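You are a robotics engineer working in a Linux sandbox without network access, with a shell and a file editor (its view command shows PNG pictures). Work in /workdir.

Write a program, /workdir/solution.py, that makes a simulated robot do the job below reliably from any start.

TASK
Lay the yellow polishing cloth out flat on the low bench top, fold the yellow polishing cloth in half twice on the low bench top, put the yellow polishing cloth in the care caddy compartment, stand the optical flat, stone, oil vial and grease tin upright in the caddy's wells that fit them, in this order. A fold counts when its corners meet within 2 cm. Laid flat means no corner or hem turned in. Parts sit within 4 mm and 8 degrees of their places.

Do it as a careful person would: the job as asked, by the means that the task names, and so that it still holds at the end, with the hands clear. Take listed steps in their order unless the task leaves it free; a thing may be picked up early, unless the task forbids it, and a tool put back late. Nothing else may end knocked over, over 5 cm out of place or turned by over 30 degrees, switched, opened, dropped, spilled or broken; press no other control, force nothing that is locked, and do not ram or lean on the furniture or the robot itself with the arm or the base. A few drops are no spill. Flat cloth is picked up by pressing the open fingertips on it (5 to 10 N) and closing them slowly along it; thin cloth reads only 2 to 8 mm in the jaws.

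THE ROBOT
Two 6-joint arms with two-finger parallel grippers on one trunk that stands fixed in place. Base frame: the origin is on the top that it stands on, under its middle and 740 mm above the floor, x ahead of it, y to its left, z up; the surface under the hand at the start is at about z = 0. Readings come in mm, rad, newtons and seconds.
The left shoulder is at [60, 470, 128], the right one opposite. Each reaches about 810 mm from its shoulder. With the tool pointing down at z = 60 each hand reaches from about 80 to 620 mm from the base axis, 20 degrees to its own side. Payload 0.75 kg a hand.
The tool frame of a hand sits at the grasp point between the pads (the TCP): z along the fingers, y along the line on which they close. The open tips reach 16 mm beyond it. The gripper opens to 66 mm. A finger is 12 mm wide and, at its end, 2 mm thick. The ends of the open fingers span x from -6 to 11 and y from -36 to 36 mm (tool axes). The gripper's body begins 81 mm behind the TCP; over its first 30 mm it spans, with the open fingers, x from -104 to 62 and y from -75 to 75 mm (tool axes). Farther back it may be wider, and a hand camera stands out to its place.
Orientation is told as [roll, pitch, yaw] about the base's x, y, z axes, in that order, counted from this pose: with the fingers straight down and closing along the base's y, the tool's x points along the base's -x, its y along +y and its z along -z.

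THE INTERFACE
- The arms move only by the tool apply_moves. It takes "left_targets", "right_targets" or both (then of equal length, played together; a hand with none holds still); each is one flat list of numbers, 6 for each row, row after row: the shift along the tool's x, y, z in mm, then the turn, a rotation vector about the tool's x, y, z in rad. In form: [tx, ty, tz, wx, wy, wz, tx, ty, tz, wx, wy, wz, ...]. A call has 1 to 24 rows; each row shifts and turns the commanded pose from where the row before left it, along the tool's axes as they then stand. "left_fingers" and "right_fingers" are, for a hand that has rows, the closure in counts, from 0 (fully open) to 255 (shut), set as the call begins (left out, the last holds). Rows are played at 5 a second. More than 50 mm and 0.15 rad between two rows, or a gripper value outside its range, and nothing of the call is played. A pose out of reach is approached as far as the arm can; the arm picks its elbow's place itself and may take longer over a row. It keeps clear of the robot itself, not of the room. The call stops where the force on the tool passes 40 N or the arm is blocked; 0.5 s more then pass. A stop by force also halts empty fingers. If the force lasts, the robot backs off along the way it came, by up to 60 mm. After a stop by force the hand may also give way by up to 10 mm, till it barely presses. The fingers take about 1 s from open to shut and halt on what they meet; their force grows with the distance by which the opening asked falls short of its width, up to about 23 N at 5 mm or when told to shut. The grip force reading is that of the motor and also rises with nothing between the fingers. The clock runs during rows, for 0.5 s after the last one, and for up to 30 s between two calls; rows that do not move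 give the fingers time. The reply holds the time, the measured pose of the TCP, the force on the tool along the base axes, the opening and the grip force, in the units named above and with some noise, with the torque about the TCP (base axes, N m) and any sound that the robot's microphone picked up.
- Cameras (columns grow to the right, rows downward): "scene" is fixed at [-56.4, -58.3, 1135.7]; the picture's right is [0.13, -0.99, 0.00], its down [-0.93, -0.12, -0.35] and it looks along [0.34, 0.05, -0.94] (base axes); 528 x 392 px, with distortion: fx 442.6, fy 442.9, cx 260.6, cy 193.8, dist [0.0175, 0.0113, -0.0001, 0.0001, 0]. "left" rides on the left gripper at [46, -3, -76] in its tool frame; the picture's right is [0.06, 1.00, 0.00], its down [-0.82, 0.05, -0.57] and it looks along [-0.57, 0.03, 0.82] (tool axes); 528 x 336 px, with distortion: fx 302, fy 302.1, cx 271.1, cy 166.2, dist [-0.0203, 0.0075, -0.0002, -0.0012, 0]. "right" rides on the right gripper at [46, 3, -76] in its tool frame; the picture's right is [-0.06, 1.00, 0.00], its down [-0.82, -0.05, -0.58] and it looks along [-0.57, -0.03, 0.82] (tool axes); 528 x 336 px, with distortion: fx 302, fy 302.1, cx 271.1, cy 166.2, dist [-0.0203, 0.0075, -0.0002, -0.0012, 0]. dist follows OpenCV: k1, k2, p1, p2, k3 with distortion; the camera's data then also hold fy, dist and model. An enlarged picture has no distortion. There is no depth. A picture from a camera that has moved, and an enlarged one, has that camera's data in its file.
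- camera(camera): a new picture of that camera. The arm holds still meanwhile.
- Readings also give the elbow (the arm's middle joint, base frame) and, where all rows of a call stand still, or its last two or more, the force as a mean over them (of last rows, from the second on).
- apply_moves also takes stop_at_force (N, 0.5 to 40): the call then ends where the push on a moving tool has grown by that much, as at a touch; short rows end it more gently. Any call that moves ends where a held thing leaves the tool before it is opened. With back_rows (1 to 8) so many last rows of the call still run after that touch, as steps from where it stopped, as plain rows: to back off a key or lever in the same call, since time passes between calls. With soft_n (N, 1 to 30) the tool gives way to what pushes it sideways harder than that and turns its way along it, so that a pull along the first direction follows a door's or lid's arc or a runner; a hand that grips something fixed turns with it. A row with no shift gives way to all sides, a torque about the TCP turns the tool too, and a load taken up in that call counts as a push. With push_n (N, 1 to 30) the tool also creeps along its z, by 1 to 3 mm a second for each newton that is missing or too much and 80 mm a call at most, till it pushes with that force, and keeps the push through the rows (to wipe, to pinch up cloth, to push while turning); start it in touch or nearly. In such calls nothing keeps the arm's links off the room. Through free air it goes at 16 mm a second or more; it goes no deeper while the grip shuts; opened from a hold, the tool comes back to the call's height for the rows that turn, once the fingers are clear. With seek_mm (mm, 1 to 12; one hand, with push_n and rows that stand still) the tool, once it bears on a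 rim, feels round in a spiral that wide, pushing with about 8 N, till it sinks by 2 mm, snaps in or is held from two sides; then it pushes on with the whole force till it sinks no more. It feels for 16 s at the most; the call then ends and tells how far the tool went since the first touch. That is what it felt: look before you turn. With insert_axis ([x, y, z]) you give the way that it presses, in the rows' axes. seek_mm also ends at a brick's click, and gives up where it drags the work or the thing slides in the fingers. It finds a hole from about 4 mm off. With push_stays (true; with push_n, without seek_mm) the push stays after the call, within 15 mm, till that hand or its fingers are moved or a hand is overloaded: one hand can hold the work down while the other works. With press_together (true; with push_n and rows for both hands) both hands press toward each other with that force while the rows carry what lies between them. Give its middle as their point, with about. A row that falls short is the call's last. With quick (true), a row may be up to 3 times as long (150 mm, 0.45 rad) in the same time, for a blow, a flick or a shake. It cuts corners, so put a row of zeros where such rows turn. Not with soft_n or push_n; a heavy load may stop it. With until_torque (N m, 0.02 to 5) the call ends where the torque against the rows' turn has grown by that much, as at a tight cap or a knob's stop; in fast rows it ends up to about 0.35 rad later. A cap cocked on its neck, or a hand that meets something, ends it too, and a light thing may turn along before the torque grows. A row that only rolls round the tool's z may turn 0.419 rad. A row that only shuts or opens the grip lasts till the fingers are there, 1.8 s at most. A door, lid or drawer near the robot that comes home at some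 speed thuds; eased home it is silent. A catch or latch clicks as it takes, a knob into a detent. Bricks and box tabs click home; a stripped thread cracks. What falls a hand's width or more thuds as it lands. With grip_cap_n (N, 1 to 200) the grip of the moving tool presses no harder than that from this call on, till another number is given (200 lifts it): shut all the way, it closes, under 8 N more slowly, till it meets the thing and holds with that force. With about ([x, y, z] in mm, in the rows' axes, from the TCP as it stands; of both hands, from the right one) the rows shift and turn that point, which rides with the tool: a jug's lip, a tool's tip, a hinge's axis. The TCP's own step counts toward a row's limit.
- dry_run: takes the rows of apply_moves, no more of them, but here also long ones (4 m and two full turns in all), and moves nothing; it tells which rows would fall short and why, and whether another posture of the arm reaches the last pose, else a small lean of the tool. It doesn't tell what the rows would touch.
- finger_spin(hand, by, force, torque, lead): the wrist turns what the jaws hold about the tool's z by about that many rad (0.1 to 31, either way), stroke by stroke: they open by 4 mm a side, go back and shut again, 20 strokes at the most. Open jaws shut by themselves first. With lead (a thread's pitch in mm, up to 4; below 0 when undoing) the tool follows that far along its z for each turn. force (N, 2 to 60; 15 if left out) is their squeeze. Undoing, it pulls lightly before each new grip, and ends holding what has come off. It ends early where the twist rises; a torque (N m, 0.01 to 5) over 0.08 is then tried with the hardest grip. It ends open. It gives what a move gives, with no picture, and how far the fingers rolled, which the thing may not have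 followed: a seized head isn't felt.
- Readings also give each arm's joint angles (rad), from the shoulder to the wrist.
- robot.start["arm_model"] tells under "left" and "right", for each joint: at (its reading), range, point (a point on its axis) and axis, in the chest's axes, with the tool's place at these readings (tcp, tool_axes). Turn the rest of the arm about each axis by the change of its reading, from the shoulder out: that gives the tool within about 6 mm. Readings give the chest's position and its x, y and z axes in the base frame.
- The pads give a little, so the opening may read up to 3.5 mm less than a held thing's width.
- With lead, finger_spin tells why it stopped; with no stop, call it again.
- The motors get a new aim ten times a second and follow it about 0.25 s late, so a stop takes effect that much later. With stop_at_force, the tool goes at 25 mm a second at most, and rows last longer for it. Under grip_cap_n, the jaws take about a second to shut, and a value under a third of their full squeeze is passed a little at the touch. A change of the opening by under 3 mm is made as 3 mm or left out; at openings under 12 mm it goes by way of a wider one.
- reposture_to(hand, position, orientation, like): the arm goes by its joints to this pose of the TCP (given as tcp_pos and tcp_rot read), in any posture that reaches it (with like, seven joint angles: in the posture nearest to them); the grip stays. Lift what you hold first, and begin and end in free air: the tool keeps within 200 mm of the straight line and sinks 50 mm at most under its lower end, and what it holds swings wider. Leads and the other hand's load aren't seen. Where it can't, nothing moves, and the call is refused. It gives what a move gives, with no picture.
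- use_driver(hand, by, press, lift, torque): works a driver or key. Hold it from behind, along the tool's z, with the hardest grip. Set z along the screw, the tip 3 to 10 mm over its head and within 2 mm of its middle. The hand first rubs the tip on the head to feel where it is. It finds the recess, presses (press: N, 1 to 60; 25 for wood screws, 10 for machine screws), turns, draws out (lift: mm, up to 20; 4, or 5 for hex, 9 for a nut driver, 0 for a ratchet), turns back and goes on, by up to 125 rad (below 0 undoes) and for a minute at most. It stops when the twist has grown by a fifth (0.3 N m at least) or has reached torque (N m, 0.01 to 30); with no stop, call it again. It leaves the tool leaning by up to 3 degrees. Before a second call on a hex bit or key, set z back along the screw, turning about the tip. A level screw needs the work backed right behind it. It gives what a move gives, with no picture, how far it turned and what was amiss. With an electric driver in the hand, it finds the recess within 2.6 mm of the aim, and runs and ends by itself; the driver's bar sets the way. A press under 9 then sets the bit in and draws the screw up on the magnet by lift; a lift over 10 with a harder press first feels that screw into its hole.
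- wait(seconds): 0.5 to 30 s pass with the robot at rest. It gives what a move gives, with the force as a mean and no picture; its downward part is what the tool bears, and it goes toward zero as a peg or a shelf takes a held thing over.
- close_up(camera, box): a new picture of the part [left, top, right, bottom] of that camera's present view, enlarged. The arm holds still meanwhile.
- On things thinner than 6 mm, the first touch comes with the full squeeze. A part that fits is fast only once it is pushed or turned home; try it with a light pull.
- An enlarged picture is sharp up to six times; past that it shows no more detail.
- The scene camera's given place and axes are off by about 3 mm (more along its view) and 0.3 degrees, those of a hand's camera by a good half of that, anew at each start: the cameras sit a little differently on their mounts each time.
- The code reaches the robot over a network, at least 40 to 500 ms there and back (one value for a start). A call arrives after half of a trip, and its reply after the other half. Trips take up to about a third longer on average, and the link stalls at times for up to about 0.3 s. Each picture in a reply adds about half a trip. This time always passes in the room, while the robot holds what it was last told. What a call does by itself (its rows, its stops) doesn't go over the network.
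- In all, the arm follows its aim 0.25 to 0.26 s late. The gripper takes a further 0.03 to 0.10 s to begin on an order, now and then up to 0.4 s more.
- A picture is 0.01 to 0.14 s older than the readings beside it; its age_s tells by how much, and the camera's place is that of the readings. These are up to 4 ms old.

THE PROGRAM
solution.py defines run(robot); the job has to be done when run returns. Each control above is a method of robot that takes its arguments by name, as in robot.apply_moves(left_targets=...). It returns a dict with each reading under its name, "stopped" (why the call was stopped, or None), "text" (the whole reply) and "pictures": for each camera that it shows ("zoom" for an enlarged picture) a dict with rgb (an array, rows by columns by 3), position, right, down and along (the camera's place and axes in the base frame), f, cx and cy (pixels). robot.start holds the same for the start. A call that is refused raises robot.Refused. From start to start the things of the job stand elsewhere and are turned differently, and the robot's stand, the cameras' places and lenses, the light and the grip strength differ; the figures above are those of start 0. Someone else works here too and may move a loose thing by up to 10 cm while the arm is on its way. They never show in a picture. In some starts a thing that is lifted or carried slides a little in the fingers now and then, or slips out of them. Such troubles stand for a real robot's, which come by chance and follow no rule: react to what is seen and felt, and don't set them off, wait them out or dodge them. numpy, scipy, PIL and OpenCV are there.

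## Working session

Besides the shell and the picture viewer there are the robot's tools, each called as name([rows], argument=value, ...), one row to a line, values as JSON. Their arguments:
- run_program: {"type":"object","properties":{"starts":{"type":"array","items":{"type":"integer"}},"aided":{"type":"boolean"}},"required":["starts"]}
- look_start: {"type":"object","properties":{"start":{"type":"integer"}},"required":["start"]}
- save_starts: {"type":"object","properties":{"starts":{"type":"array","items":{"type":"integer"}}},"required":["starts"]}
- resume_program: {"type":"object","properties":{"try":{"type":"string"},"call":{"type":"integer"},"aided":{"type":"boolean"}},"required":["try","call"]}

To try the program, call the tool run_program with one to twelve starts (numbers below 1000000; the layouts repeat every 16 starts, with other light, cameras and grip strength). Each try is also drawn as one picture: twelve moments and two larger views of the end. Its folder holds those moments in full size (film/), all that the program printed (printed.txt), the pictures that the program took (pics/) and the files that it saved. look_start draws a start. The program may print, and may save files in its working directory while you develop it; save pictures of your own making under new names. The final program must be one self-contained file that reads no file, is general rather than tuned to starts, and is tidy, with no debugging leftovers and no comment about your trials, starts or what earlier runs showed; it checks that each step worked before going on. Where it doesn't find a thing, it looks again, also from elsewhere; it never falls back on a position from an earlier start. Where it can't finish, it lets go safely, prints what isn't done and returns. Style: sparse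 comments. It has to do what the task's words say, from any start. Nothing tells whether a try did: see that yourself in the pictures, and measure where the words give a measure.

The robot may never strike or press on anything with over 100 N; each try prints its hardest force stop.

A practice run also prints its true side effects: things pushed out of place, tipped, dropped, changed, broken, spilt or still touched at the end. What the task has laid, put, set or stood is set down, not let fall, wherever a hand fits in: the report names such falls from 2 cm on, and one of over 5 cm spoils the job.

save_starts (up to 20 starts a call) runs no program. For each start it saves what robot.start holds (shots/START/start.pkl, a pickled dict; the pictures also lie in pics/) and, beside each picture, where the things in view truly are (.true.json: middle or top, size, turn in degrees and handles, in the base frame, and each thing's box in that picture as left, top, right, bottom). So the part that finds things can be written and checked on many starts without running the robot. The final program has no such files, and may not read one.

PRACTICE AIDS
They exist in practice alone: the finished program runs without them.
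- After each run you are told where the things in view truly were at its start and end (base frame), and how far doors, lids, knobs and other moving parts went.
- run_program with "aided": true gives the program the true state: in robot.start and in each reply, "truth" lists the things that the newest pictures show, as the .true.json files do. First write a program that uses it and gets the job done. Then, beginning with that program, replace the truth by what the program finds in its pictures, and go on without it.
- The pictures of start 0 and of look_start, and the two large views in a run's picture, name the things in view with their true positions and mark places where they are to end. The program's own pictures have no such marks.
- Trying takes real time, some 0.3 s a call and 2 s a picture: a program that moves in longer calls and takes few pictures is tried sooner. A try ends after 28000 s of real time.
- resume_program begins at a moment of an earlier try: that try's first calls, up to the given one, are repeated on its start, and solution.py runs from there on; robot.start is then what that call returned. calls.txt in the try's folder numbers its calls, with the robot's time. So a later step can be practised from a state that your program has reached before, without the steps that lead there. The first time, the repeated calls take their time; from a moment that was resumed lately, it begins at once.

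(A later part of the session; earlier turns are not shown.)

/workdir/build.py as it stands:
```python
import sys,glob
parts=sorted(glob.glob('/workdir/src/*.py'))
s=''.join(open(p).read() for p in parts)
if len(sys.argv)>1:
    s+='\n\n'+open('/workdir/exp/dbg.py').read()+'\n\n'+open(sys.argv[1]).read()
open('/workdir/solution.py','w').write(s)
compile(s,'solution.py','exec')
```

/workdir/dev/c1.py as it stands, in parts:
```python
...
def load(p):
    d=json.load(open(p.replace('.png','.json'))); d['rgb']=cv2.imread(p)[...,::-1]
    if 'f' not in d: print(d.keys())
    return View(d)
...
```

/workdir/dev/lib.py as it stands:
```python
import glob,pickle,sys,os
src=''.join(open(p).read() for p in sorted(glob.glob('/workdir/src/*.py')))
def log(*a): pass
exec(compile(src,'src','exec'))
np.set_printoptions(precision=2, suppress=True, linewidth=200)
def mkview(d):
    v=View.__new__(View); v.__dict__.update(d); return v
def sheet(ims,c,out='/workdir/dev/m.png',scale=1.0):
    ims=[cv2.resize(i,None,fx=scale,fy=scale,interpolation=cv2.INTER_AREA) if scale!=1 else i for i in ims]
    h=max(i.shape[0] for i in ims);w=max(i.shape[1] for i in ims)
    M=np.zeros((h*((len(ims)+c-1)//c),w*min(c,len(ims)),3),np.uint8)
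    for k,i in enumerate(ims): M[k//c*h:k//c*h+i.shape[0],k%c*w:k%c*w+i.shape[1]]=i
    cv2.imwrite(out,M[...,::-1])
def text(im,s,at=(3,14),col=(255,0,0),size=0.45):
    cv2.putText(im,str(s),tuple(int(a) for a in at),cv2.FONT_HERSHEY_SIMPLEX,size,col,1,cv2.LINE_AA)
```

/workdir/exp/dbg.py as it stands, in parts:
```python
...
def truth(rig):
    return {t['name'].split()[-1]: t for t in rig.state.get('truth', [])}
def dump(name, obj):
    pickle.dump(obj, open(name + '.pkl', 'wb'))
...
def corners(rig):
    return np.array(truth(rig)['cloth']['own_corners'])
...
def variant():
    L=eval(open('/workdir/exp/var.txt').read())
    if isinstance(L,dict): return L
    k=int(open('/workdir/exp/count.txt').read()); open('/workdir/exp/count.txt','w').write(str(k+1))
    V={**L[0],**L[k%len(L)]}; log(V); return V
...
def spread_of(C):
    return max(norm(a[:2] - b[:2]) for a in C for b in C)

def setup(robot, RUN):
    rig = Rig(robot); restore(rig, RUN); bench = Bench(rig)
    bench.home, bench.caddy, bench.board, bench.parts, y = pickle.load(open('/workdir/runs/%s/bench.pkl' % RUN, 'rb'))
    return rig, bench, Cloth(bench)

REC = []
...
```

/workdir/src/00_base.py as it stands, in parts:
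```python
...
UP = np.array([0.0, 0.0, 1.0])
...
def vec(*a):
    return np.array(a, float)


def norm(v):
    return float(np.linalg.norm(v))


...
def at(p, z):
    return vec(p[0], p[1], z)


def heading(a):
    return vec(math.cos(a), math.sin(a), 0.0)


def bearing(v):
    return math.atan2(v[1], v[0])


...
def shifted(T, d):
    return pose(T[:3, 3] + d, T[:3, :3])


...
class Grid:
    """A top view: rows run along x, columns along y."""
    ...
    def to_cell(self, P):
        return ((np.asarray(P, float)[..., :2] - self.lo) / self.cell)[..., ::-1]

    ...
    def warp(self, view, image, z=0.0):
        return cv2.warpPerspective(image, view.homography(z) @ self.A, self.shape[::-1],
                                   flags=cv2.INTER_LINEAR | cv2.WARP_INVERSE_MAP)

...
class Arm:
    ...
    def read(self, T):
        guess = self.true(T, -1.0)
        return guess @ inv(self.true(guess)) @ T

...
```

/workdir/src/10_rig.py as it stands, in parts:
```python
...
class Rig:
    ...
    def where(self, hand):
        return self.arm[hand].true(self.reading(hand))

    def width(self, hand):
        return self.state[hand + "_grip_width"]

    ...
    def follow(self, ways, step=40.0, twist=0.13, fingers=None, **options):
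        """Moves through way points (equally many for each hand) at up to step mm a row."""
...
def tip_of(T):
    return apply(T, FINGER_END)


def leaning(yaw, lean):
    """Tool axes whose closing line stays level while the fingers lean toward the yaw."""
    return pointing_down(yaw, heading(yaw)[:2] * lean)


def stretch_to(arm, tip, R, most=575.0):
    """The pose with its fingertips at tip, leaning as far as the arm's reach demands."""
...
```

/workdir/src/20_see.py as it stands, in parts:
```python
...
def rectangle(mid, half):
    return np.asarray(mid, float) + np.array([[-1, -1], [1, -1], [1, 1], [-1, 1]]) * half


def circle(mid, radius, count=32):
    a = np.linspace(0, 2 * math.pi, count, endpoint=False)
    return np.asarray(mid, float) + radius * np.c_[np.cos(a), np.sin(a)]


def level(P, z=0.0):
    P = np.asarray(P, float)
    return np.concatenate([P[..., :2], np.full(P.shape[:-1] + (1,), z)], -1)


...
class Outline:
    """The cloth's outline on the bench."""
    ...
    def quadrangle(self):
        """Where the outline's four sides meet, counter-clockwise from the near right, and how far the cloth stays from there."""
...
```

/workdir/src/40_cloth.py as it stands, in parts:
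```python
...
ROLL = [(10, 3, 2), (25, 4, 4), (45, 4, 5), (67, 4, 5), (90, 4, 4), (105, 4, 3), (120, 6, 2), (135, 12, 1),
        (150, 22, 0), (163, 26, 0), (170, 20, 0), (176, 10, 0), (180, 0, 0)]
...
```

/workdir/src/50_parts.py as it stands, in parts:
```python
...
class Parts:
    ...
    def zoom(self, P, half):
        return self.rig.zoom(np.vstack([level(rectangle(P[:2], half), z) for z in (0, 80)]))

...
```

```bash
cd /workdir; for s in 32 33 34 35 36 37 38 39 40 41 42 43; do echo "== $s"; grep -E '^ (FOLD|STRIP|FOLDED|STOWED|CURL)|^   (left) |^DONE|FAILED' runs/082_start$s/log.txt | cut -c1-150; done
```

```text
== 32
 FOLD flat e 6.3 z [1. 3. 1. 1.] call 196
   left L2-L1 (6,3,3) L3-L4 (9,2,0) L1 (374,109,1) L4 (360,-207,1) (201,717,230) (235,-187,17)
 STRIP 1 est 1.9 corner [145.   14.4]
 FOLDED 1 est 18.9 true 17.7 rel L4: (-9,9,-5) (-3,12,-3) (-5,17,2) [165. 159.] call 227 t 409.4
 FOLD flat e 9.0 z [1. 1. 1. 1.] call 423
   left L2-L1 (4,8,0) L3-L4 (9,9,1) L1 (374,106,1) L4 (365,-210,1) (200,716,233) (236,-188,12)
 STRIP 2 est 2.9 corner [145.6  16.9]
 FOLDED 2 est 2.8 true 26.2 rel L4: (3,-26,-2) (5,-16,-1) (-4,-1,-2) [164. 165.] call 454 t 889.2
 STOWED 2 est 21.1 true 24.1 rel L4: (9,-21,-2) (8,-15,-1) (0,1,-2) [165. 170.] call 480 t 938.2
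 FOLD flat e -0.4 z [ 4.  1.  3. 13.] call 810
   left L2-L1 (17,-3,1) L3-L4 (20,-18,3) L1 (362,114,2) L4 (350,-187,1) (202,720,235) (236,-191,16)
 STRIP 3 est 2.5 corner [147.3  11.5]
 FOLDED 3 est 26.2 true 26.0 rel L4: (-4,4,-17) (11,3,-15) (0,26,-15) [162. 169.] call 841 t 1670.7
== 33
 FOLD flat e 8.0 z [2. 5. 4. 1.] call 212
   left L2-L1 (4,2,4) L3-L4 (7,9,-1) L1 (363,112,2) L4 (360,-204,7) (202,718,232) (233,-188,11)
 STRIP 1 est 3.2 corner [143.2  13.9]
 FOLDED 1 est 12.9 true 16.5 rel L4: (-7,-12,-4) (-4,-9,1) (-11,4,-2) [161. 159.] call 243 t 456.5
 STOWED 1 est 11.2 true 15.0 rel L4: (-2,-8,-5) (-1,-6,0) (-8,6,-3) [162. 166.] call 269 t 506.7
 CURL 0.0 False [11.  6. 11.  8.]
DONE cloth 271 506.7
DONE flat 332 611.9
DONE stone 392 707.4
DONE vial 451 802.6
DONE tin 510 899.2
== 34
 FOLD flat e 7.1 z [2. 7. 5. 1.] call 261
   left L2-L1 (4,5,6) L3-L4 (10,3,6) L1 (369,114,1) L4 (362,-201,1) (202,720,232) (236,-186,15)
 STRIP 1 est 1.9 corner [143.8  17.1]
 FOLDED 1 est 10.7 true 10.0 rel L4: (-10,-1,-6) (-7,5,-3) (-5,4,-2) [162. 164.] call 293 t 596.7
 STOWED 1 est 19.3 true 14.0 rel L4: (-6,8,-6) (-7,12,-1) (-7,11,0) [166. 163.] call 319 t 646.0
 FOLD flat e 4.1 z [ 1. 11.  1.  1.] call 600
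   left L2-L1 (15,-17,7) L3-L4 (-8,-16,-3) L1 (356,119,7) L4 (363,-196,4) (201,719,232) (237,-188,10)
 STRIP 2 est 26.3 corner [148.4   2.4]
== 35
 FOLD flat e 10.5 z [1. 1. 1. 1.] call 238
   left L2-L1 (15,30,-1) L3-L4 (32,5,6) L1 (355,82,15) L4 (338,-208,1) (201,718,232) (235,-188,9)
 STRIP 1 est 2.1 corner [142.4  16.7]
 FOLDED 1 est 43.2 true 43.0 rel L4: (-41,-13,-8) (-36,20,-1) (-13,-2,-17) [181. 165.] call 269 t 460.0
== 36
 FOLD flat e 5.0 z [1. 1. 1. 1.] call 215
   left L2-L1 (3,3,3) L3-L4 (8,5,1) L1 (375,106,1) L4 (362,-211,1) (200,719,231) (236,-193,13)
 STRIP 1 est 3.0 corner [144.1  12.3]
 FOLDED 1 est 13.4 true 12.6 rel L4: (-7,2,-4) (-5,8,-2) (-4,12,1) [162. 167.] call 246 t 518.6
 STOWED 1 est 16.1 true 14.0 rel L4: (-4,13,-5) (-3,14,-3) (-1,14,0) [162. 161.] call 272 t 575.6
 CURL 3.3 False [11. 11.  6.  8.]
DONE cloth 274 575.6
FAILED Traceback (most recent call last):
FAILED Traceback (most recent call last):
FAILED Traceback (most recent call last):
== 37
 FOLD flat e -0.5 z [1. 1. 1. 1.] call 209
   left L2-L1 (3,1,2) L3-L4 (7,3,0) L1 (373,112,1) L4 (368,-205,1) (202,717,230) (236,-188,15)
 STRIP 1 est 1.1 corner [142.   11.9]
 FOLDED 1 est 20.0 true 18.4 rel L4: (-9,0,-2) (-8,1,0) (-16,9,3) [163. 161.] call 240 t 451.4
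 FOLD flat e 5.1 z [ 3. 16.  1.  4.] call 798
   left L2-L1 (3,-2,19) L3-L4 (9,5,0) L1 (372,109,1) L4 (367,-206,1) (201,717,231) (236,-187,14)
 STRIP 2 est 6.8 corner [140.9  13. ]
 FOLDED 2 est 24.0 true 22.8 rel L4: (-13,12,-11) (-10,19,-5) (-9,21,-1) [164. 164.] call 830 t 1699.0
== 38
 FOLD flat e 6.5 z [1. 3. 7. 1.] call 207
   left L2-L1 (3,2,3) L3-L4 (4,3,7) L1 (364,84,1) L4 (368,-234,1) (201,718,230) (236,-211,12)
 STRIP 1 est 2.7 corner [141.9  19.1]
 FOLDED 1 est 13.6 true 29.4 rel L4: (2,-18,-5) (3,-15,-3) (-7,10,-5) [163. 170.] call 239 t 400.1
 FOLD flat e 3.0 z [2. 5. 1. 3.] call 355
   left L2-L1 (5,-1,5) L3-L4 (5,3,2) L1 (362,80,1) L4 (366,-236,5) (201,719,232) (235,-213,13)
 STRIP 2 est 4.0 corner [143.1  13. ]
 FOLDED 2 est 12.4 true 24.0 rel L4: (-4,-14,-5) (-1,-11,-3) (-5,10,-1) [164. 166.] call 387 t 685.3
 STOWED 2 est 13.0 true 19.9 rel L4: (2,-8,-6) (1,-8,-4) (-1,11,-2) [171. 161.] call 411 t 726.5
== 39
 FOLD flat e 3.0 z [1. 2. 1. 7.] call 310
   left L2-L1 (7,0,3) L3-L4 (8,1,0) L1 (374,111,1) L4 (374,-206,1) (201,717,232) (235,-189,13)
 STRIP 1 est 2.9 corner [141.9  13.9]
 FOLDED 1 est 32.0 true 33.1 rel L4: (-2,-11,-9) (5,-10,-7) (-11,19,-9) [161. 171.] call 341 t 690.8
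 FOLD flat e 2.6 z [ 2.  1.  1. 10.] call 546
   left L2-L1 (0,2,2) L3-L4 (6,7,1) L1 (378,109,1) L4 (372,-207,1) (200,717,231) (234,-186,17)
 STRIP 2 est 3.5 corner [141.1  14.7]
 FOLDED 2 est 11.1 true 15.7 rel L4: (-13,4,-13) (-14,7,-11) (-9,7,-8) [159. 167.] call 577 t 1215.7
 STOWED 2 est 12.7 true 12.0 rel L4: (-6,7,-13) (-10,7,-10) (-6,6,-7) [165. 159.] call 602 t 1267.0
 CURL 7.2 False [19.  6.  9. 12.]
DONE cloth 604 1267.0
DONE flat 663 1372.1
DONE stone 744 1484.9
DONE vial 803 1591.3
DONE tin 862 1696.2
== 40
== 41
 FOLD flat e 19.9 z [16.  3.  3.  1.] call 236
   left L2-L1 (6,10,1) L3-L4 (10,8,3) L1 (377,95,1) L4 (365,-219,1) (201,718,231) (235,-186,13)
 STRIP 1 est 5.1 corner [143.9  15.3]
 FOLDED 1 est 25.8 true 24.1 rel L4: (-20,4,-2) (-18,16,-1) (-7,4,0) [169. 166.] call 267 t 450.7
 FOLD flat e 5.5 z [2. 1. 2. 3.] call 726
   left L2-L1 (3,3,0) L3-L4 (5,2,3) L1 (378,98,1) L4 (372,-215,1) (202,719,234) (236,-188,12)
 STRIP 2 est 8.7 corner [144.7  13.5]
 FOLDED 2 est 14.1 true 23.0 rel L4: (-9,-9,-9) (-6,-3,-9) (-8,14,-8) [163. 163.] call 757 t 1442.9
 STOWED 2 est 13.7 true 15.0 rel L4: (-4,-1,-8) (-3,-1,-6) (-1,14,-6) [103. 169.] call 783 t 1487.2
== 42
 FOLD flat e 4.6 z [ 1. 12.  1.  1.] call 378
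   left L2-L1 (6,2,12) L3-L4 (4,2,1) L1 (373,110,1) L4 (373,-204,4) (201,717,231) (235,-190,11)
 STRIP 1 est 9.3 corner [145.1  14.2]
 FOLDED 1 est 12.8 true 20.5 rel L4: (-18,7,-3) (-14,15,1) (-6,17,4) [169. 164.] call 409 t 742.3
 STOWED 1 est 13.8 true 13.6 rel L4: (-6,8,-5) (-7,12,2) (-4,12,4) [166. 162.] call 433 t 785.9
 CURL 9.8 False [15. 11.  6. 13.]
DONE cloth 435 785.9
DONE flat 495 875.6
DONE stone 589 1020.9
DONE vial 648 1111.0
DONE tin 709 1209.4
== 43
 FOLD flat e 9.6 z [ 1.  1. 13.  1.] call 183
   left L2-L1 (0,3,3) L3-L4 (-2,10,13) L1 (374,117,1) L4 (367,-202,2) (203,718,234) (234,-186,12)
 STRIP 1 est 4.2 corner [142.4  16.5]
 FOLDED 1 est 2.4 true 8.6 rel L4: (-7,-5,-8) (-8,-1,-5) (-4,-2,-6) [164. 160.] call 214 t 365.0
 STOWED 1 est 12.4 true 8.2 rel L4: (-3,4,-8) (-6,5,-5) (-5,4,-4) [163. 160.] call 239 t 410.1
 CURL 3.5 False [ 9.  6. 14. 10.]
DONE cloth 241 410.1
DONE flat 326 539.6
DONE stone 385 628.0
DONE vial 443 716.0
DONE tin 504 819.1
```

```bash
cd /workdir; cat dev/steps.sh; bash dev/steps.sh 082 | sed 's/\(F \)\+/F /g'
```

```text
#!/bin/bash
for d in $(ls -d /workdir/runs/$1_start* | sort -V); do echo -n "${d##*start}: "; cat $d/log.txt | awk '/^c[0-9][0-9] area/{printf "%.2f ", $3/97969} /^ pair.*True/{printf "S "} /^ lift/{printf "L"} /caught/{printf "c%s ", $2} /hand over/{printf "H "} /pinch.* 0\.0\)/{printf "p0 "} /STOP/{printf "STOP "} /^ smooth/{printf "sm "} /^ comb/{printf "comb%s ", $2} /^ turn over/{printf "TURN%s ", $3} /tauten/{printf "t "} /^ FOLD /{printf "FOLD "} /^ STRIP/{printf "s%s ", $4} /^ FOLDED/{printf "[%s/%s] ", $4, $6} /^ STOWED/{printf "{%s/%s t=%s} ", $4, $6, $NF} /inside/{printf "in%d ", $2} /^DONE/{printf "%s@%d ", $2, $4} /^FAILED/{printf "F "}'; echo; done
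32: 0.25 Lc1.6 H c0.8 0.51 S STOP 0.93 sm 0.97 comb2 0.98 t 0.99 FOLD s1.9 [18.9/17.7] 0.26 Lc1.6 H c1.6 0.54 S 0.46 Lc1.6 0.45 S 0.54 S 0.95 sm 0.99 t 0.99 FOLD s2.9 [2.8/26.2] {21.1/24.1 t=938.2} 0.27 Lc1.6 H c2.4 H c1.6 0.28 Lc1.2 H STOP 0.24 Lc1.6 H c2.0 0.44 S 0.80 S 0.95 sm 0.95 comb3 0.96 TURN3 0.61 0.61 S 1.00 comb0 1.00 t 1.00 FOLD s2.5 [26.2/26.0] 0.26 Lc2.4 H c1.2 0.35 
33: 0.21 Lc1.6 0.45 S 0.47 S 0.77 S 0.99 t 0.99 FOLD s3.2 [12.9/16.5] {11.2/15.0 t=506.7} in13 cloth@506 flat@611 stone@707 vial@802 tin@899 
34: 0.23 Lc1.7 0.44 S 0.67 S 0.77 S 0.92 sm 0.92 S 0.98 sm 0.99 t 0.98 FOLD s1.9 [10.7/10.0] {19.3/14.0 t=646.0} 0.24 Lc3.1 H c2.5 H c1.7 0.40 S 0.81 S 0.88 S 0.83 S 0.98 comb3 0.99 TURN3 0.60 0.60 S 0.98 sm 1.00 t 1.00 FOLD s26.3 0.50 S 0.45 S 0.42 Lc0.0 c0.0 c0.0 c0.0 c0.0 0.25 Lc2.8 H c0.0 c2.0 0.38 
35: 0.25 Lc1.9 H c0.0 c1.5 0.42 S 0.83 S 0.95 sm 0.98 comb3 0.99 t 0.99 FOLD s2.1 [43.2/43.0] 0.26 S 0.51 Lc1.9 H c1.5 0.43 Lc2.0 H c1.7 0.40 Lc0.7 c1.9 0.33 Lc1.9 0.35 Lc1.4 0.41 Lc1.7 H c1.4 0.34 Lc1.5 H c1.2 0.39 Lc1.5 H c0.9 0.51 S 0.48 S 0.46 S 0.51 S 0.50 Lc1.9 H c1.9 0.35 Lc1.7 0.34 Lc1.5 0.40 Lc1.4 0.34 
36: 0.22 Lc0.0 c0.0 c3.3 H c1.8 0.53 S 0.97 sm 0.99 t 1.00 FOLD s3.0 [13.4/12.6] {16.1/14.0 t=575.6} in20 cloth@575 F 
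37: 0.20 Lc1.7 H c1.7 H c1.7 0.49 S 0.90 S 0.99 t 1.00 FOLD s1.1 [20.0/18.4] 0.26 Lc2.3 H c1.7 H c2.6 0.28 Lc2.6 H c1.7 0.41 Lc2.0 H c2.6 0.40 Lc1.7 H c1.7 0.39 Lc1.3 H c1.7 0.38 S 0.81 S 0.87 S 0.92 S 0.94 sm 0.94 comb2 0.94 comb1 0.94 S 0.97 sm 0.98 t 0.97 S 0.98 t 0.98 S 0.98 t 0.98 FOLD s6.8 [24.0/22.8] 0.26 Lc2.0 H c1.7 0.38 
38: 0.20 Lc0.0 c1.7 STOP 0.28 Lc1.7 0.51 S 0.99 t 1.00 FOLD s2.7 [13.6/29.4] 0.27 S 0.26 S 0.57 S 0.97 sm 0.98 t 1.00 FOLD s4.0 [12.4/24.0] {13.0/19.9 t=726.5} 0.26 Lc2.9 H c2.6 H c2.3 H c5.8 0.31 Lc4.9 H c1.7 H c1.7 0.35 Lc1.7 H c1.4 0.38 Lc1.7 H c2.3 0.28 Lc1.7 0.36 Lc1.7 H c2.3 0.42 Lc2.3 H c2.0 0.37 Lc2.6 H c0.3 c1.2 0.37 Lc1.4 H c1.2 0.35 Lc2.0 0.35 
39: 0.22 Lc0.0 c1.8 H c1.8 0.42 S 0.65 S p0 0.69 S p0 0.70 S 0.89 S 0.96 sm 0.98 t 1.00 FOLD s2.9 [32.0/33.1] 0.26 S STOP 0.15 Lc2.0 H c2.0 0.31 Lc3.8 0.48 S 0.85 S 0.95 sm 0.97 t 0.99 FOLD s3.5 [11.1/15.7] {12.7/12.0 t=1267.0} in9 cloth@1267 flat@1372 stone@1484 vial@1591 tin@1696 
40: 0.20 Lc2.0 H c1.7 0.59 S STOP 0.29 S 0.26 Lc1.7 H 0.33 S 0.33 Lc7.3 H c1.7 0.46 S 0.47 Lc1.3 H c1.3 0.37 Lc1.7 H c0.3 c1.7 0.51 S 0.70 Lc1.7 H c1.7 0.30 Lc2.6 H c1.7 0.43 Lc1.3 0.38 Lc1.7 H c1.7 0.41 Lc1.0 H c1.7 0.40 Lc1.7 0.57 S 0.87 
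41: 0.21 Lc0.0 c2.0 H c0.0 c1.4 0.38 S 0.50 S 0.94 sm 0.97 t 0.97 FOLD s5.1 [25.8/24.1] 0.26 Lc2.2 H c2.3 0.33 S 0.41 LSTOP 0.41 Lc0.0 c1.6 0.49 Lc0.0 c1.6 0.47 S 0.48 S 0.49 S 0.67 S 0.71 S 0.90 sm 0.92 comb2 0.93 TURN2 0.63 0.63 S 0.94 sm 0.95 S 0.99 t 1.00 FOLD s8.7 [14.1/23.0] {13.7/15.0 t=1487.2} 0.17 Lc2.2 H c2.9 H c8.1 H STOP 0.22 S 0.33 Lc0.0 c2.2 H c3.2 0.42 
42: 0.20 Lc1.8 0.50 S 0.77 S 0.92 sm 0.94 comb2 0.95 comb3 0.94 TURN3 0.60 0.60 S 0.96 sm 0.99 comb3 1.00 TURN3 0.60 0.60 S 0.98 sm 0.99 t 1.00 FOLD s9.3 [12.8/20.5] {13.8/13.6 t=785.9} in14 cloth@785 flat@875 stone@1020 vial@1111 tin@1209 
43: 0.20 Lc2.4 H c1.6 0.48 S 0.94 sm 0.98 t 0.98 FOLD s4.2 [2.4/8.6] {12.4/8.2 t=410.1} in14 cloth@410 flat@539 stone@628 vial@716 STOP tin@819 
```

```bash
cd /workdir/dev; cat > r1.py <<'E'
from lib import *
import re
ims=[]
for run in ('081','082'):
  for d in sorted(glob.glob('../runs/%s_start*'%run)):
    txt=open(d+'/log.txt').read()
    ends=re.findall(r'   laid .* \(([-\d,]+)\) \(([-\d,]+)\)\n   left',txt)
    for k in range(1,5):
        if not os.path.exists(d+'/f%d.pkl'%k): continue
        S=np.array(pickle.load(open(d+'/s%d.pkl'%k,'rb'))[2]['cloth']['own_corners']); fd=pickle.load(open(d+'/f%d.pkl'%k,'rb')); F=np.array(fd[2]['cloth']['own_corners'])
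        m=re.findall(r'left L2-L1 \(([-\d,]+)\) L3-L4 \(([-\d,]+)\) L1 \(([-\d,]+)\) L4 \(([-\d,]+)\)',txt)[k-1]
        a,b,L1,L4=[np.array(eval(x),float) for x in m]
        idx=[np.linalg.norm(S-p,axis=1).argmin() for p in (L1,L1+a,L4+b,L4)]
        e=np.array(eval(ends[k-1][0]),float); 
        f=lambda a:'(%3d,%3d)'%(a[0],a[1])
        o=Outline(mkview(fd[0]),4.0); Q,_=o.quadrangle()
        print(run,d[-2:],k,'strip',f(a),f(b),'| L1 moved',f(F[idx[0]]-S[idx[0]]),'| rel hand: L1',f(F[idx[0]]-e),'L2',f(F[idx[1]]-e),'L3',f(F[idx[2]]-e),'L4',f(F[idx[3]]-e),'z',F[idx][:,2].astype(int),'| Q',*[f(q-e[:2]) for q in Q], '%.0f'%max(norm((p-q)[:2]) for p in F for q in F))
E
python3 r1.py
```

```text
081 16 1 strip (  2,  4) (  9,  3) | L1 moved ( -7, 11) | rel hand: L1 (129, 25) L2 (130, 31) L3 (132, 33) L4 (140, 16) z [1 3 5 6] | Q (-16,-134) (136,-135) (139, 28) (-21, 22) 19
081 16 2 strip (  8, 10) (  7,  6) | L1 moved (-11, 12) | rel hand: L1 (124, 22) L2 (131, 32) L3 (128, 26) L4 (135, 23) z [1 3 4 8] | Q (-21,-130) (133,-136) (135, 27) (-22, 25) 12
081 18 1 strip (  1,  1) (  7,  1) | L1 moved ( -8,  9) | rel hand: L1 (135, 23) L2 (136, 25) L3 (139, 29) L4 (143, 14) z [1 3 5 5] | Q (-15,-135) (139,-135) (140, 28) (-23, 23) 16
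081 19 1 strip (  5,  4) ( -5,  6) | L1 moved ( -9,  9) | rel hand: L1 (129, 26) L2 (132, 31) L3 (141, 15) L4 (144, 15) z [ 4  8  1 10] | Q (-18,-137) (137,-137) (139, 25) (-23, 19) 20
081 19 2 strip (  3,  4) ( 12,  1) | L1 moved ( -6,  8) | rel hand: L1 (132, 26) L2 (135, 32) L3 (137, 32) L4 (140, 14) z [1 6 8 4] | Q (-10,-139) (143,-136) (139, 26) (-21, 16) 19
081 19 3 strip (  7,  5) (  0, 10) | L1 moved ( -9,  8) | rel hand: L1 (128, 28) L2 (133, 35) L3 (135, 27) L4 (139, 27) z [ 3  6  5 10] | Q (-16,-133) (140,-134) (136, 27) (-24, 19) 11
081 20 1 strip (  4,  1) (  7,  1) | L1 moved (-11, 13) | rel hand: L1 (133, 24) L2 (135, 26) L3 (146, 28) L4 (147, 15) z [ 1  3  4 11] | Q (-14,-132) (143,-134) (141, 29) (-26, 25) 17
081 21 1 strip (  6,  0) (  9,  8) | L1 moved ( -8,  9) | rel hand: L1 (134, 21) L2 (139, 26) L3 (141, 26) L4 (148, 11) z [ 1  8 12 11] | Q (-17,-135) (138,-139) (139, 25) (-19, 21) 17
081 21 2 strip (  3, 11) ( -2, 16) | L1 moved ( -9, 10) | rel hand: L1 (132, 19) L2 (132, 31) L3 (138, 21) L4 (144, 22) z [ 2  4 14 18] | Q (-19,-129) (133,-133) (141, 22) (-25, 27) 15
081 22 1 strip (  5,  5) (  5,  3) | L1 moved ( -5,  6) | rel hand: L1 (135, 15) L2 (138, 20) L3 (139, 20) L4 (141, 19) z [1 3 4 5] | Q (-16,-133) (139,-135) (141, 20) (-19, 25) 7
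081 23 1 strip (  6,  3) (  3,  4) | L1 moved (-15, 18) | rel hand: L1 (120, 33) L2 (126, 37) L3 (132, 24) L4 (140, 21) z [1 4 5 7] | Q (-23,-130) (129,-128) (142, 32) (-28, 26) 23
081 23 2 strip ( -1,  7) ( 11, 10) | L1 moved ( -6,  6) | rel hand: L1 (129, 18) L2 (125, 30) L3 (137, 19) L4 (142, 20) z [1 1 5 5] | Q (-18,-132) (134,-136) (142, 22) (-27, 23) 20
081 23 3 strip (  5, -8) (-11, -6) | L1 moved ( -3,  4) | rel hand: L1 (132, 18) L2 (134, 16) L3 (121, 42) L4 (136, 21) z [ 4  9  4 12] | Q (-18,-132) (141,-133) (138, 40) (-21, 25) 29
081 25 2 strip (  6, -2) (  8, -1) | L1 moved ( -4,  4) | rel hand: L1 (130, 19) L2 (134, 22) L3 (135, 36) L4 (138, 17) z [1 1 5 8] | Q ( -8,-130) (144,-130) (142, 34) (-12, 25) 19
081 25 3 strip (  6, -3) (  8, -1) | L1 moved ( -8, 14) | rel hand: L1 (126, 26) L2 (132, 23) L3 (135, 28) L4 (139, 11) z [ 1  1 13 12] | Q (-16,-132) (136,-131) (142, 28) (-13, 26) 20
081 27 1 strip (  6,  3) ( -5, 10) | L1 moved ( -7, 12) | rel hand: L1 (125, 25) L2 (128, 30) L3 (130, 27) L4 (134, 27) z [2 4 4 6] | Q (-20,-130) (136,-133) (135, 24) (-22, 25) 9
081 28 1 strip (  7,  6) (  8,  3) | L1 moved (-25, 19) | rel hand: L1 (110, 27) L2 (116, 34) L3 (106, 39) L4 (121, 30) z [1 3 6 3] | Q (-21,-133) (135,-116) (118, 39) (-40, 19) 17
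081 28 2 strip (  3, 12) (  5,  8) | L1 moved ( -4,  6) | rel hand: L1 (134,  5) L2 (135, 17) L3 (110, 43) L4 (122, 39) z [1 1 1 8] | Q (-19,-130) (140,-129) (135, 45) (-28, 24) 45
081 28 3 strip (  7, -2) ( 14,-17) | L1 moved (-12, 13) | rel hand: L1 (124, 19) L2 (129, 21) L3 (127, 38) L4 (126,  2) z [ 1  3  6 12] | Q (-13,-129) (140,-131) (135, 37) (-26, 21) 36
081 29 1 strip (  4,  4) (  3,  7) | L1 moved ( -7, 10) | rel hand: L1 (135, 17) L2 (137, 22) L3 (133, 33) L4 (144, 28) z [1 2 5 4] | Q (-15,-126) (142,-124) (139, 33) (-22, 31) 16
081 29 2 strip (  6,  2) (  7,  4) | L1 moved (-14, 17) | rel hand: L1 (128, 26) L2 (131, 30) L3 (138, 31) L4 (143, 16) z [1 2 3 5] | Q (-14,-130) (142,-129) (139, 35) (-29, 27) 18
081 30 1 strip (  5,  5) ( 10,  3) | L1 moved ( -4,  6) | rel hand: L1 (138, 20) L2 (143, 26) L3 (138, 28) L4 (142, 14) z [1 3 8 6] | Q (-13,-136) (142,-140) (141, 23) (-10, 18) 15
082 32 1 strip (  6,  3) (  9,  2) | L1 moved (-11, 15) | rel hand: L1 (127, 27) L2 (133, 30) L3 (131, 35) L4 (136, 18) z [1 3 8 6] | Q (-21,-128) (135,-132) (136, 34) (-20, 27) 18
082 32 2 strip (  4,  8) (  9,  9) | L1 moved ( -4,  4) | rel hand: L1 (136, 13) L2 (138, 23) L3 (129, 38) L4 (133, 39) z [1 2 1 3] | Q (-14,-128) (145,-126) (136, 37) (-20, 31) 26
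082 32 3 strip ( 17, -3) ( 20,-18) | L1 moved ( -6,  8) | rel hand: L1 (122, 23) L2 (137, 22) L3 (126, 45) L4 (126, 19) z [ 1  3  3 18] | Q (-13,-129) (143,-124) (136, 44) (-14, 26) 26
082 33 1 strip (  4,  2) (  7,  9) | L1 moved (-15, 17) | rel hand: L1 (114, 29) L2 (117, 32) L3 (110, 45) L4 (121, 41) z [1 6 3 5] | Q (-23,-120) (133,-114) (129, 41) (-29, 37) 16
082 34 1 strip (  4,  5) ( 10,  3) | L1 moved (-14, 14) | rel hand: L1 (121, 29) L2 (124, 35) L3 (126, 34) L4 (131, 30) z [2 5 6 8] | Q (-18,-124) (135,-131) (134, 26) (-27, 31) 10
082 35 1 strip ( 15, 30) ( 32,  5) | L1 moved (-46, 47) | rel hand: L1 ( 75, 29) L2 ( 80, 62) L3 (103, 40) L4 (116, 42) z [13 20  4 21] | Q ( -9,-130) (128,-91) (115, 75) (-57, 17) 43
082 36 1 strip (  3,  3) (  8,  5) | L1 moved (-16, 20) | rel hand: L1 (124, 30) L2 (126, 36) L3 (127, 40) L4 (131, 28) z [1 3 6 5] | Q (-21,-127) (136,-129) (131, 37) (-28, 29) 13
082 37 1 strip (  3,  1) (  7,  3) | L1 moved (-19, 20) | rel hand: L1 (121, 32) L2 (122, 33) L3 (114, 41) L4 (130, 32) z [1 3 6 3] | Q (-23,-127) (132,-119) (127, 39) (-33, 29) 18
082 37 2 strip (  3, -2) (  9,  5) | L1 moved (-11, 17) | rel hand: L1 (126, 28) L2 (129, 35) L3 (130, 37) L4 (139, 16) z [ 1  7 11 12] | Q (-18,-130) (138,-127) (133, 36) (-26, 27) 23
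082 38 1 strip (  3,  2) (  4,  3) | L1 moved ( -3,  4) | rel hand: L1 (128, 13) L2 (129, 16) L3 (119, 41) L4 (126, 31) z [1 3 1 6] | Q (-10,-132) (148,-122) (134, 47) (-21, 26) 29
082 38 2 strip (  5, -1) (  5,  3) | L1 moved ( -6,  6) | rel hand: L1 (124, 11) L2 (127, 14) L3 (123, 35) L4 (128, 25) z [1 3 5 6] | Q (-14,-129) (142,-123) (136, 41) (-22, 28) 24
082 39 1 strip (  7,  0) (  8,  1) | L1 moved ( -2,  4) | rel hand: L1 (138, 15) L2 (145, 16) L3 (129, 45) L4 (140, 26) z [ 1  3  1 10] | Q (-19,-124) (142,-126) (138, 46) (-18, 28) 33
082 39 2 strip (  0,  2) (  6,  7) | L1 moved (-15, 16) | rel hand: L1 (129, 25) L2 (128, 28) L3 (133, 28) L4 (142, 21) z [ 1  3  6 14] | Q (-23,-121) (131,-129) (138, 28) (-29, 32) 16
082 41 1 strip (  6, 10) ( 10,  8) | L1 moved (-17, 21) | rel hand: L1 (123, 16) L2 (125, 28) L3 (136, 16) L4 (143, 12) z [1 2 3 3] | Q (-16,-128) (130,-131) (136, 35) (-31, 26) 24
082 41 2 strip (  3,  3) (  5,  2) | L1 moved (-10, 12) | rel hand: L1 (134, 11) L2 (137, 17) L3 (135, 34) L4 (143, 20) z [ 1  1  2 10] | Q (-13,-126) (144,-120) (133, 42) (-23, 29) 23
082 42 1 strip (  6,  2) (  4,  2) | L1 moved (-21, 23) | rel hand: L1 (118, 33) L2 (122, 41) L3 (130, 43) L4 (136, 26) z [1 5 8 4] | Q (-18,-129) (138,-122) (129, 42) (-35, 27) 21
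082 43 1 strip (  0,  3) ( -2, 10) | L1 moved ( -8,  7) | rel hand: L1 (131, 26) L2 (130, 30) L3 (134, 29) L4 (138, 31) z [1 4 3 9] | Q (-19,-131) (137,-133) (138, 23) (-21, 26) 9
```

```bash
cd /workdir; sed -n '/DONE cloth/,$p' runs/082_start36/log.txt | grep -v '^  File\|^    [a-z~^]' | cut -c1-170 | head -70; grep -n -A12 'FOLDED 2' runs/082_start41/log.txt | cut -c1-200; grep -B8 -A6 STOP runs/082_start43/log.txt | cut -c1-200
```

```text
DONE cloth 274 575.6
  spot flat [234.5 526.   22. ] 1.0
  spot flat [223.  370.9  22. ] 0.15
  spot flat [341.8 609.4  22. ] 0.17
 found flat [234.6 526.2  22. ] [0.04, 1.0, 0.0] 0.9 [True, True]
  top 0.067 0.83
 move flat left False [234.4 521.2  15.8] [-0.02, -0.62, -0.78] [274.   0.  16.] t 601.0
  hover [-0.1  1.2  0. ] 0 0.78 False
  grip 42.3 44.0 [-0.8 -0.6 -2. ]
  held [ 0.8 -0.7  0.7] 1.7 0.36 0.66 False 42.3
  carry 45.40218686342076
  held [-2.1  0.   6.4] 0.1 0.55 0.84 False 42.3
  down [ 0.7  0.7 -2.1]
caddy [ 378.7 -525. ] -13.2 0.74 1.0001
 move flat right True [274.  -0.  20.] [-0.0, -0.0, -1.0] [ 322.3 -396.8   21. ] t 650.6
  hover [1.3 5.2 0. ] 0 0.92 True
  grip 42.9 44.0 [-0.6  0.4 -0.3]
  held [-0.1 -0.6 -0. ] 0.0 0.92 0.9 True 42.9
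  carry 77.65521500939063
  well [-1.1 -0.9  0. ] 0.0 0.79
  above [ 0.2  0.8 20.6]
  pushed [1.7 1.2 6. ]
  pushed [1.3 0.9 0.2]
caddy [ 378.7 -525. ] -13.2 0.73 1.0004
 seated flat [ 0.9 -1.7  0. ] 0.15
  spot flat [ 322.2 -401.5   22. ] 0.39
  spot flat [ 372.4 -414.1   22. ] 0.75
  spot flat [ 276.2 -512.8   27. ] 0.57
  spot flat [ 395.7 -474.1   27. ] 0.23
 found flat [ 372.2 -409.5   22. ] [0.22, 0.97, 0.0] 0.6 [False, False]
  top 0.003 -0.17
 move flat right False [ 372.2 -409.5   25. ] [-0.0, -0.0, -1.0] [274.   0.  22.] t 719.3
  hover [0.9 2.1 0. ] 0 0.46 False
  grip 0.0 44.0 [-0.5 -0.3 -1.5]
  spot flat [ 311.4 -403.5   22. ] 0.4
  spot flat [ 418.2 -409.7   22. ] 0.59
  spot flat [ 362.3 -411.2   22. ] 0.76
  spot flat [ 476.3 -420.4   38. ] 0.58
 found flat [ 413.1 -411.2   22. ] [0.02, 1.0, 0.0] 0.39 [False, False]
 found flat [ 359.8 -410.9   22. ] [0.21, 0.98, 0.0] 0.47 [False, False]
 found flat [ 482.3 -424.3   27. ] [-0.98, 0.19, 0.0] 0.52 [True, False]
  top -0.001 -0.99
 move flat right False [ 484.  -424.6   29.5] [-0.55, 0.11, -0.83] [258. -14.  16.] t 798.9
  hover [ 8.4 -4.5  0. ] 1 0.42 False
  spot flat [ 475.5 -425.8   16. ] 0.77
  spot flat [ 419.8 -409.5   22. ] 0.58
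  spot flat [ 460.5 -563.2   22. ] 0.36
  spot flat [ 465.8 -491.3   22. ] 0.54
 found flat [ 474.6 -422.7   22. ] [-0.06, 1.0, 0.0] 0.52 [True, True]
  top -0.043 -0.39
 move flat right False [ 474.6 -422.5   25. ] [0.0, -0.07, -1.0] [322.  14.  22.] t 828.2
  hover [2.4 2.5 0. ] 6 0.29 True
  spot flat [ 475.3 -426.    16. ] 0.78
  spot flat [ 460.9 -558.8   22. ] 0.36
  spot flat [ 465.8 -491.3   22. ] 0.53
  spot flat [ 418.5 -408.7   22. ] 0.6
 found flat [ 474.2 -425.7   22. ] [-0.3, 0.95, 0.0] 0.45 [True, True]
 found flat [ 469.2 -493.4   19.7] [0.9, -0.18, 0.39] 0.54 [True, False]
  top 0.0 0.91
 move flat right False [ 469.2 -493.4   22.7] [-0.0, 0.0, -1.0] [308.  -18.   26.5] t 873.0
  hover [0.9 2.3 0. ] 0 0.65 True
  grip 0.0 44.0 [-0.2  1.2 -3.2]
  spot flat [ 473.1 -421.2   22. ] 0.67
  spot flat [ 449.3 -606.2   22. ] 0.28
  spot flat [ 414.5 -411.2   22. ] 0.57
  spot flat [ 465.6 -491.3   22. ] 0.54
 found flat [ 472.2 -425.    22. ] [-0.31, 0.95, 0.0] 0.48 [True, False]
 found flat [ 414.4 -409.6   22. ] [0.08, 1.0, 0.0] 0.42 [False, False]
 found flat [ 469.1 -492.7   19.2] [0.9, -0.15, 0.4] 0.55 [True, False]
  top 0.0 0.9
223: FOLDED 2 est 14.1 true 23.0 rel L4: (-9,-9,-9) (-6,-3,-9) (-8,14,-8) [163. 163.] call 757 t 1442.9
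224-caddy [ 408.8 -469.4] -7.7 0.7 0.9986
225-  pinch [('right', array([-4.6,  1.5, -1.7]), 2.3)]
226- STOWED 2 est 13.7 true 15.0 rel L4: (-4,-1,-8) (-3,-1,-6) (-1,14,-6) [103. 169.] call 783 t 1487.2
227-caddy [ 408.8 -469.4] -7.7 0.75 0.9984
228-c25 [[330, -439, 8], [345, -438, 8], [345, -439, 6], [343, -435, 14]] sides [15.   2.2  9.2 14.9] 0.25 top 33.0
229-c25 area 16282 t 1487.2 call 787
230-   quad [163.3 103.6 169.3  95.1] [1.2 2.5 3.9 5.8] [262.2 236.1]
231- lift right [ 463.7 -464.8    0. ]
232-  pinch [('right', array([0.4, 2.2, 7.5]), 4.0)]
233-  catch [(array([343. ,   5.5, 410.7]), 0.6727116599490566)]
234-  caught 2.2 [ -4.  -21.6  18.2]
235-  hand over
  grip 34.2 36.0 [-1.2 -0.6 -1.2]
  held [ 0.6 -0.7  0. ] 0.0 0.63 0.62 True 34.2
    truth [271.0, 7.0, 18.0] 48.0 0 p28
  carry 124.83754941752306
  well [-0.5 -0.4 -0. ] -0.2 0.7
  above [-0.5 -0.5 19.8]
  pushed [ 2.4 -1.5 16.4]
  pushed [ 3.  -1.  16.3]
    STOP 497 stopped in row 5 (right hand): it sank and bears again, or is held from two sides; the commanded pose is now the measured one [55.5, 34.2]
  sought [ 0.1 -4.4 -0.8] stopped in row 5 (right hand): it sank and bears again, or is held from two sides; the commanded pose is now the measured one
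caddy [ 383.2 -443.2] -72.5 0.78 1.0001
 seated tin [ 1. -3.  0.] 0.95
DONE tin 504 819.1
caddy [ 383.1 -443.2] -72.5 0.85 1.0
tow right [-111.7   39.5   28. ] [-0.8 -0.8] 1.0
```

```bash
cd /workdir; cat > exp/e58.py <<'E'
import re
def begin(robot, V):
    rig, bench, cloth = setup(robot, V['run'])
    txt = open('/workdir/runs/%s/log.txt' % V['run']).read(); k = V.get('k', 1)
    ends = re.findall(r'   laid .* \(([-\d,]+)\) \(([-\d,]+)\)\n   left', txt)
    m = re.findall(r'left L2-L1 \(([-\d,]+)\) L3-L4 \(([-\d,]+)\) L1 \(([-\d,]+)\) L4 \(([-\d,]+)\)', txt)[k - 1]
    a, b, L1, L4 = [np.array(eval(x), float) for x in m]
    S = corners(rig); REC[:] = [np.linalg.norm(S - p, axis=1).argmin() for p in (L1, L1 + a, L4 + b, L4)]
    end = np.array(eval(ends[k - 1][0]), float); n = [0]
    def P(name):
        v = rig.zoom(level(rectangle(end[:2] + (70, -60), 135))); n[0] += 1
        dump('r%02d' % n[0], (v.__dict__, rig.white, truth(rig), end, rig.where('right'), list(REC)))
        C = corners(rig)[REC] - at(end, 0); f = lambda a: '(' + ','.join('%3d' % round(x) for x in a) + ')'
        log('%-8s' % name, n[0], 'hand', f(tip_of(rig.where('right')) - at(end, 0)), *[f(c) for c in C], '%.0f' % spread_of(C), rig.width('right'))
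    return rig, cloth, end, P
def arc(rig, start, end, table):
    mid, out, way = at(start + end, 24) / 2, at(start - end, 0) / 2, []
    for a, rise, slack in table:
        a, rise = bearing(out) + math.radians(a), math.radians(rise)
        tip = mid + (norm(out) - slack) * (math.cos(rise) * heading(a) + math.sin(rise) * UP)
        way.append(stretch_to(rig.arm["right"], tip, leaning(a, 0)))
    return way
def main(robot):
    V = variant(); rig, cloth, end, P = begin(robot, V)
    start = tip_of(rig.where('right')); go = lambda w, s=15: rig.follow({'right': w}, s)
    way = arc(rig, start, end + vec(1, 6, 0), ROLL)
    go(way[:7]); P('120')
    go(way[7:10]); P('163')
    last = way[-1]
    go([shifted(way[10], (5, 0, 0)), shifted(last, (22, -2, 8)), shifted(last, (20, 0, 0))]); P('x20')
    for x in (14, 8, 2, -4, -10):
        go([shifted(last, (x, 0, 0))], 6); P('x%d' % x)
    go(way[6:-1][::-1]); P('un120')
    go(way[7:]); go(way[-1:], 10); P('re')
    go(way[:-1][::-1] + [stretch_to(rig.arm['right'], start, leaning(-math.pi / 2, 0))]); P('un0')
    go(way); go(way[-1:], 10); P('re')
E
echo "{'run':'082_start38'}" > exp/var.txt; python3 build.py exp/e58.py; for s in 38 37 43 39 33; do echo $s; grep -n "close_up" runs/082_start$s/calls.txt | awk -F: '$1>195 && $1<345' | cut -c1-80 | head -8; done
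```

```text
38
206:206 336.6 s close_up
228:228 378.7 s close_up
239:239 400.3 s close_up
241:241 401.1 s close_up
243:243 401.3 s close_up
264:264 452.1 s close_up
291:291 509.8 s close_up
319:319 568.7 s close_up
37
208:208 382.4 s close_up
229:229 428.1 s close_up
240:240 452.1 s close_up
242:242 453.5 s close_up
244:244 454.3 s close_up
311:311 584.4 s close_up
43
203:203 342.8 s close_up
214:214 365.2 s close_up
216:216 366.4 s close_up
218:218 366.7 s close_up
239:239 410.4 s close_up
241:241 411.4 s close_up
243:243 411.8 s close_up
268:268 447.3 s close_up
39
197:197 375.1 s close_up
221:221 429.6 s close_up
248:248 494.4 s close_up
276:276 559.6 s close_up
292:292 591.0 s close_up
309:309 620.2 s close_up
330:330 666.4 s close_up
341:341 691.5 s close_up
33
211:211 389.0 s close_up
232:232 433.0 s close_up
243:243 457.1 s close_up
245:245 458.4 s close_up
247:247 459.0 s close_up
269:269 507.2 s close_up
271:271 508.5 s close_up
273:273 509.0 s close_up
```

resume_program(try="082_start38", call=228, aided=true)

```text
start 38: the program ran to its end; ended at 421 s after 29 calls; force stops 0; side effects: ck cloth is still touched; picture: runs/083_start38/film.png
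truly, at the start (base frame, mm): yellow polishing cloth middle [459.0, 325.0, 19.0], its own corners [[507.0, 325.0, 1.0], [454.0, 419.0, 1.0], [518.0, 327.0, 14.0], [424.0, 189.0, 1.0]], 21% lying open; care caddy compartment top [388.0, -300.0, 5.0], turned -84.0 degrees; wooden care caddy middle [423.0, -296.0, 11.0], turned -84.0 degrees; round optical flat middle [293.0, 235.0, 34.0], turned 90.0 degrees; red deburring stone middle [229.0, 221.0, 35.0], turned -28.0 degrees; small oil vial middle [217.0, 145.0, 14.0], turned -70.0 degrees; small grease tin middle [269.0, 310.0, 36.0], turned 144.0 degrees; grey care kit board middle [251.0, 276.0, 9.0], turned 110.0 degrees
truly, at the end (base frame, mm): yellow polishing cloth middle [309.0, -5.0, 7.0], its own corners [[324.0, 133.0, 1.0], [440.0, -59.0, 5.0], [440.0, -59.0, 1.0], [330.0, 122.0, 5.0]], 33% lying open; care caddy compartment top [365.0, -514.0, 5.0], turned -83.0 degrees; wooden care caddy middle [400.0, -510.0, 11.0], turned -83.0 degrees; round optical flat middle [293.0, 235.0, 34.0], turned 90.0 degrees; red deburring stone middle [229.0, 221.0, 35.0], turned -28.0 degrees; small oil vial middle [217.0, 145.0, 14.0], turned -70.0 degrees; small grease tin middle [269.0, 310.0, 36.0], turned 144.0 degrees; grey care kit board middle [251.0, 276.0, 9.0], turned 110.0 degrees
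```

```bash
cd /workdir; cat $(ls -d runs/083*)/log.txt
```

```text
120      1 hand (125,-69, 28) (130, 10,  1) (133, 12,  4) (210,-166,  1) (201,-183,  5) 207 2.6
163      2 hand ( 40,-15, 62) (129, 12,  1) (130, 15,  5) (151, -4,  1) (156,-19,  3) 43 2.6
x20      3 hand ( 22,  6, 27) (128, 13,  1) (130, 16,  3) (139, 20,  4) (144, 10,  5) 16 2.6
x14      4 hand ( 17,  9, 16) (129, 13,  1) (130, 16,  3) (140, 21,  4) (145, 10,  5) 16 2.6
x8       5 hand (  7,  5,  6) (126, 14,  1) (127, 18,  3) (136, 23,  4) (142, 12,  5) 16 2.6
x2       6 hand (  5,  3,  3) (124, 15,  1) (125, 18,  3) (134, 23,  4) (140, 13,  5) 16 2.6
x-4      7 hand ( -4,  6,  8) (115, 20,  1) (116, 23,  3) (124, 29,  4) (131, 19,  5) 16 2.6
x-10     8 hand (-11,  6, 13) (106, 26,  1) (107, 29,  3) (115, 35,  4) (122, 25,  5) 16 2.6
un120    9 hand (125,-63, 44) (106, 26,  1) (107, 29,  3) (115, 35,  4) (116, 23, 10) 13 2.6
re       10 hand (  1,  8, 10) (115, 23,  1) (117, 26,  3) (125, 31,  4) (132, 20,  5) 17 2.6
un0      11 hand (  3,-286,  9) (120,-321,  1) (123,-322,  5) (122,-334, 12) (108,-325, 17) 17 2.9
re       12 hand (  2,  7, 13) (207,-134,  1) (207,-134,  5) ( 91, 58,  1) ( 97, 47,  5) 224 2.6
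```

```bash
cd /workdir; ls -lt --time-style=+%H:%M exp/ | awk '{print $6,$7,$5}' | head -70 | column -c 200; ls -d runs/* | sed 's/runs.//' | tr '\n' ' ' | fold -w 200; ls *.md notes* 2>/dev/null; grep -l "def " exp/e*.py | xargs grep -H "^def " | grep -v "def main" | cut -c1-110 | column -c 220 | head -70
```

```text
002_start1 003_start0 004_start0 004_start10 004_start4 005_start0 006_start0 007_start0 008_start0 009_start0 009_start1 009_start10 009_start12 009_start2 009_start3 009_start4 009_start6 010_start0
 011_start0 012_start0 013_start0 014_start0 015_start0 016_start0 017_start0 018_start0 019_start0 020_start0 021_start0 022_start0 023_start0 024_start0 025_start0 026_start0 027_start0 028_start0 0
29_start0 030_start0 031_start0 032_start0 033_start0 034_start0 035_start0 036_start0 037_start0 038_start0 039_start0 040_start0 041_start0 042_start0 043_start0 044_start0 045_start0 046_start0 047
_start0 048_start0 049_start0 050_start0 051_start0 052_start0 053_start0 054_start0 054_start1 054_start11 054_start13 054_start15 054_start2 054_start3 054_start4 054_start5 054_start6 054_start7 05
4_start9 055_start2 056_start0 056_start1 056_start2 056_start3 056_start4 056_start6 056_start7 056_start9 057_start0 057_start3 057_start4 057_start6 057_start9 058_start0 058_start1 058_start10 058
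_start12 058_start14 058_start2 058_start5 058_start7 058_start8 058_start9 059_start8 060_start0 060_start1 060_start10 060_start11 060_start2 060_start3 060_start4 060_start5 060_start6 060_start7 0
60_start8 060_start9 061_start9 062_start9 063_start0 063_start1 063_start11 063_start12 063_start13 063_start14 063_start15 063_start3 063_start4 063_start5 063_start6 063_start8 064_start1 064_start
10 064_start11 064_start12 064_start13 064_start14 064_start3 064_start4 064_start5 064_start6 064_start7 064_start9 065_start1 065_start11 065_start13 065_start14 065_start3 065_start4 065_start5 065
_start7 065_start9 066_start5 067_start5 068_start5 069_start5 070_start0 070_start1 070_start10 070_start12 070_start13 070_start15 070_start2 070_start4 070_start6 070_start7 070_start8 070_start9 0
71_start0 072_start10 073_start10 074_start10 075_start10 076_start10 077_start10 078_start10 079_start10 080_start0 081_start16 081_start18 081_start19 081_start20 081_start21 081_start22 081_start23
 081_start25 081_start27 081_start28 081_start29 081_start30 082_start32 082_start33 082_start34 082_start35 082_start36 082_start37 082_start38 082_start39 082_start40 082_start41 082_start42 082_sta
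rt43 083_start38 NOTES.mdbash: column: command not found
bash: column: command not found
```

```bash
cd /workdir/dev; cat > v9.py <<'E'
from lib import *
ims=[]
def cv(d,name):
    v=mkview(d[0]); C=np.array(d[2]['cloth']['own_corners']); c=C[C[:,1].argmax()]
    g=Grid(c[:2]-(190,195),c[:2]+(50,45),0.75); im=g.warp(v,v.rgb,4).astype(np.float32)
    y=(im[...,0]+im[...,1]); yel=(im[...,0]-im[...,2])>50; m=np.median(y[yel])
    im=np.clip((y/m-0.55)/0.7,0,1)*255; im=np.dstack([im]*3).astype(np.uint8)
    for p in C: cv2.circle(im,tuple(g.to_cell(p).round().astype(int).tolist()),2,(255,0,0),-1)
    im=im[::-1,::-1].copy(); text(im,name); return im
for a in sys.argv[1:]:
    r,s,n=a.split('.'); ims.append(cv(pickle.load(open('../runs/%s_start%s/%s.pkl'%(r,s,n),'rb')),a))
sheet(ims,4)
E
python3 v9.py 082.32.f2 082.38.f1 082.38.f2 082.41.f2 082.39.f1 082.42.f1 082.41.f1 082.37.f2 083.38.r02 083.38.r03 082.35.s1 082.41.g2
```

```text
(no output)
```

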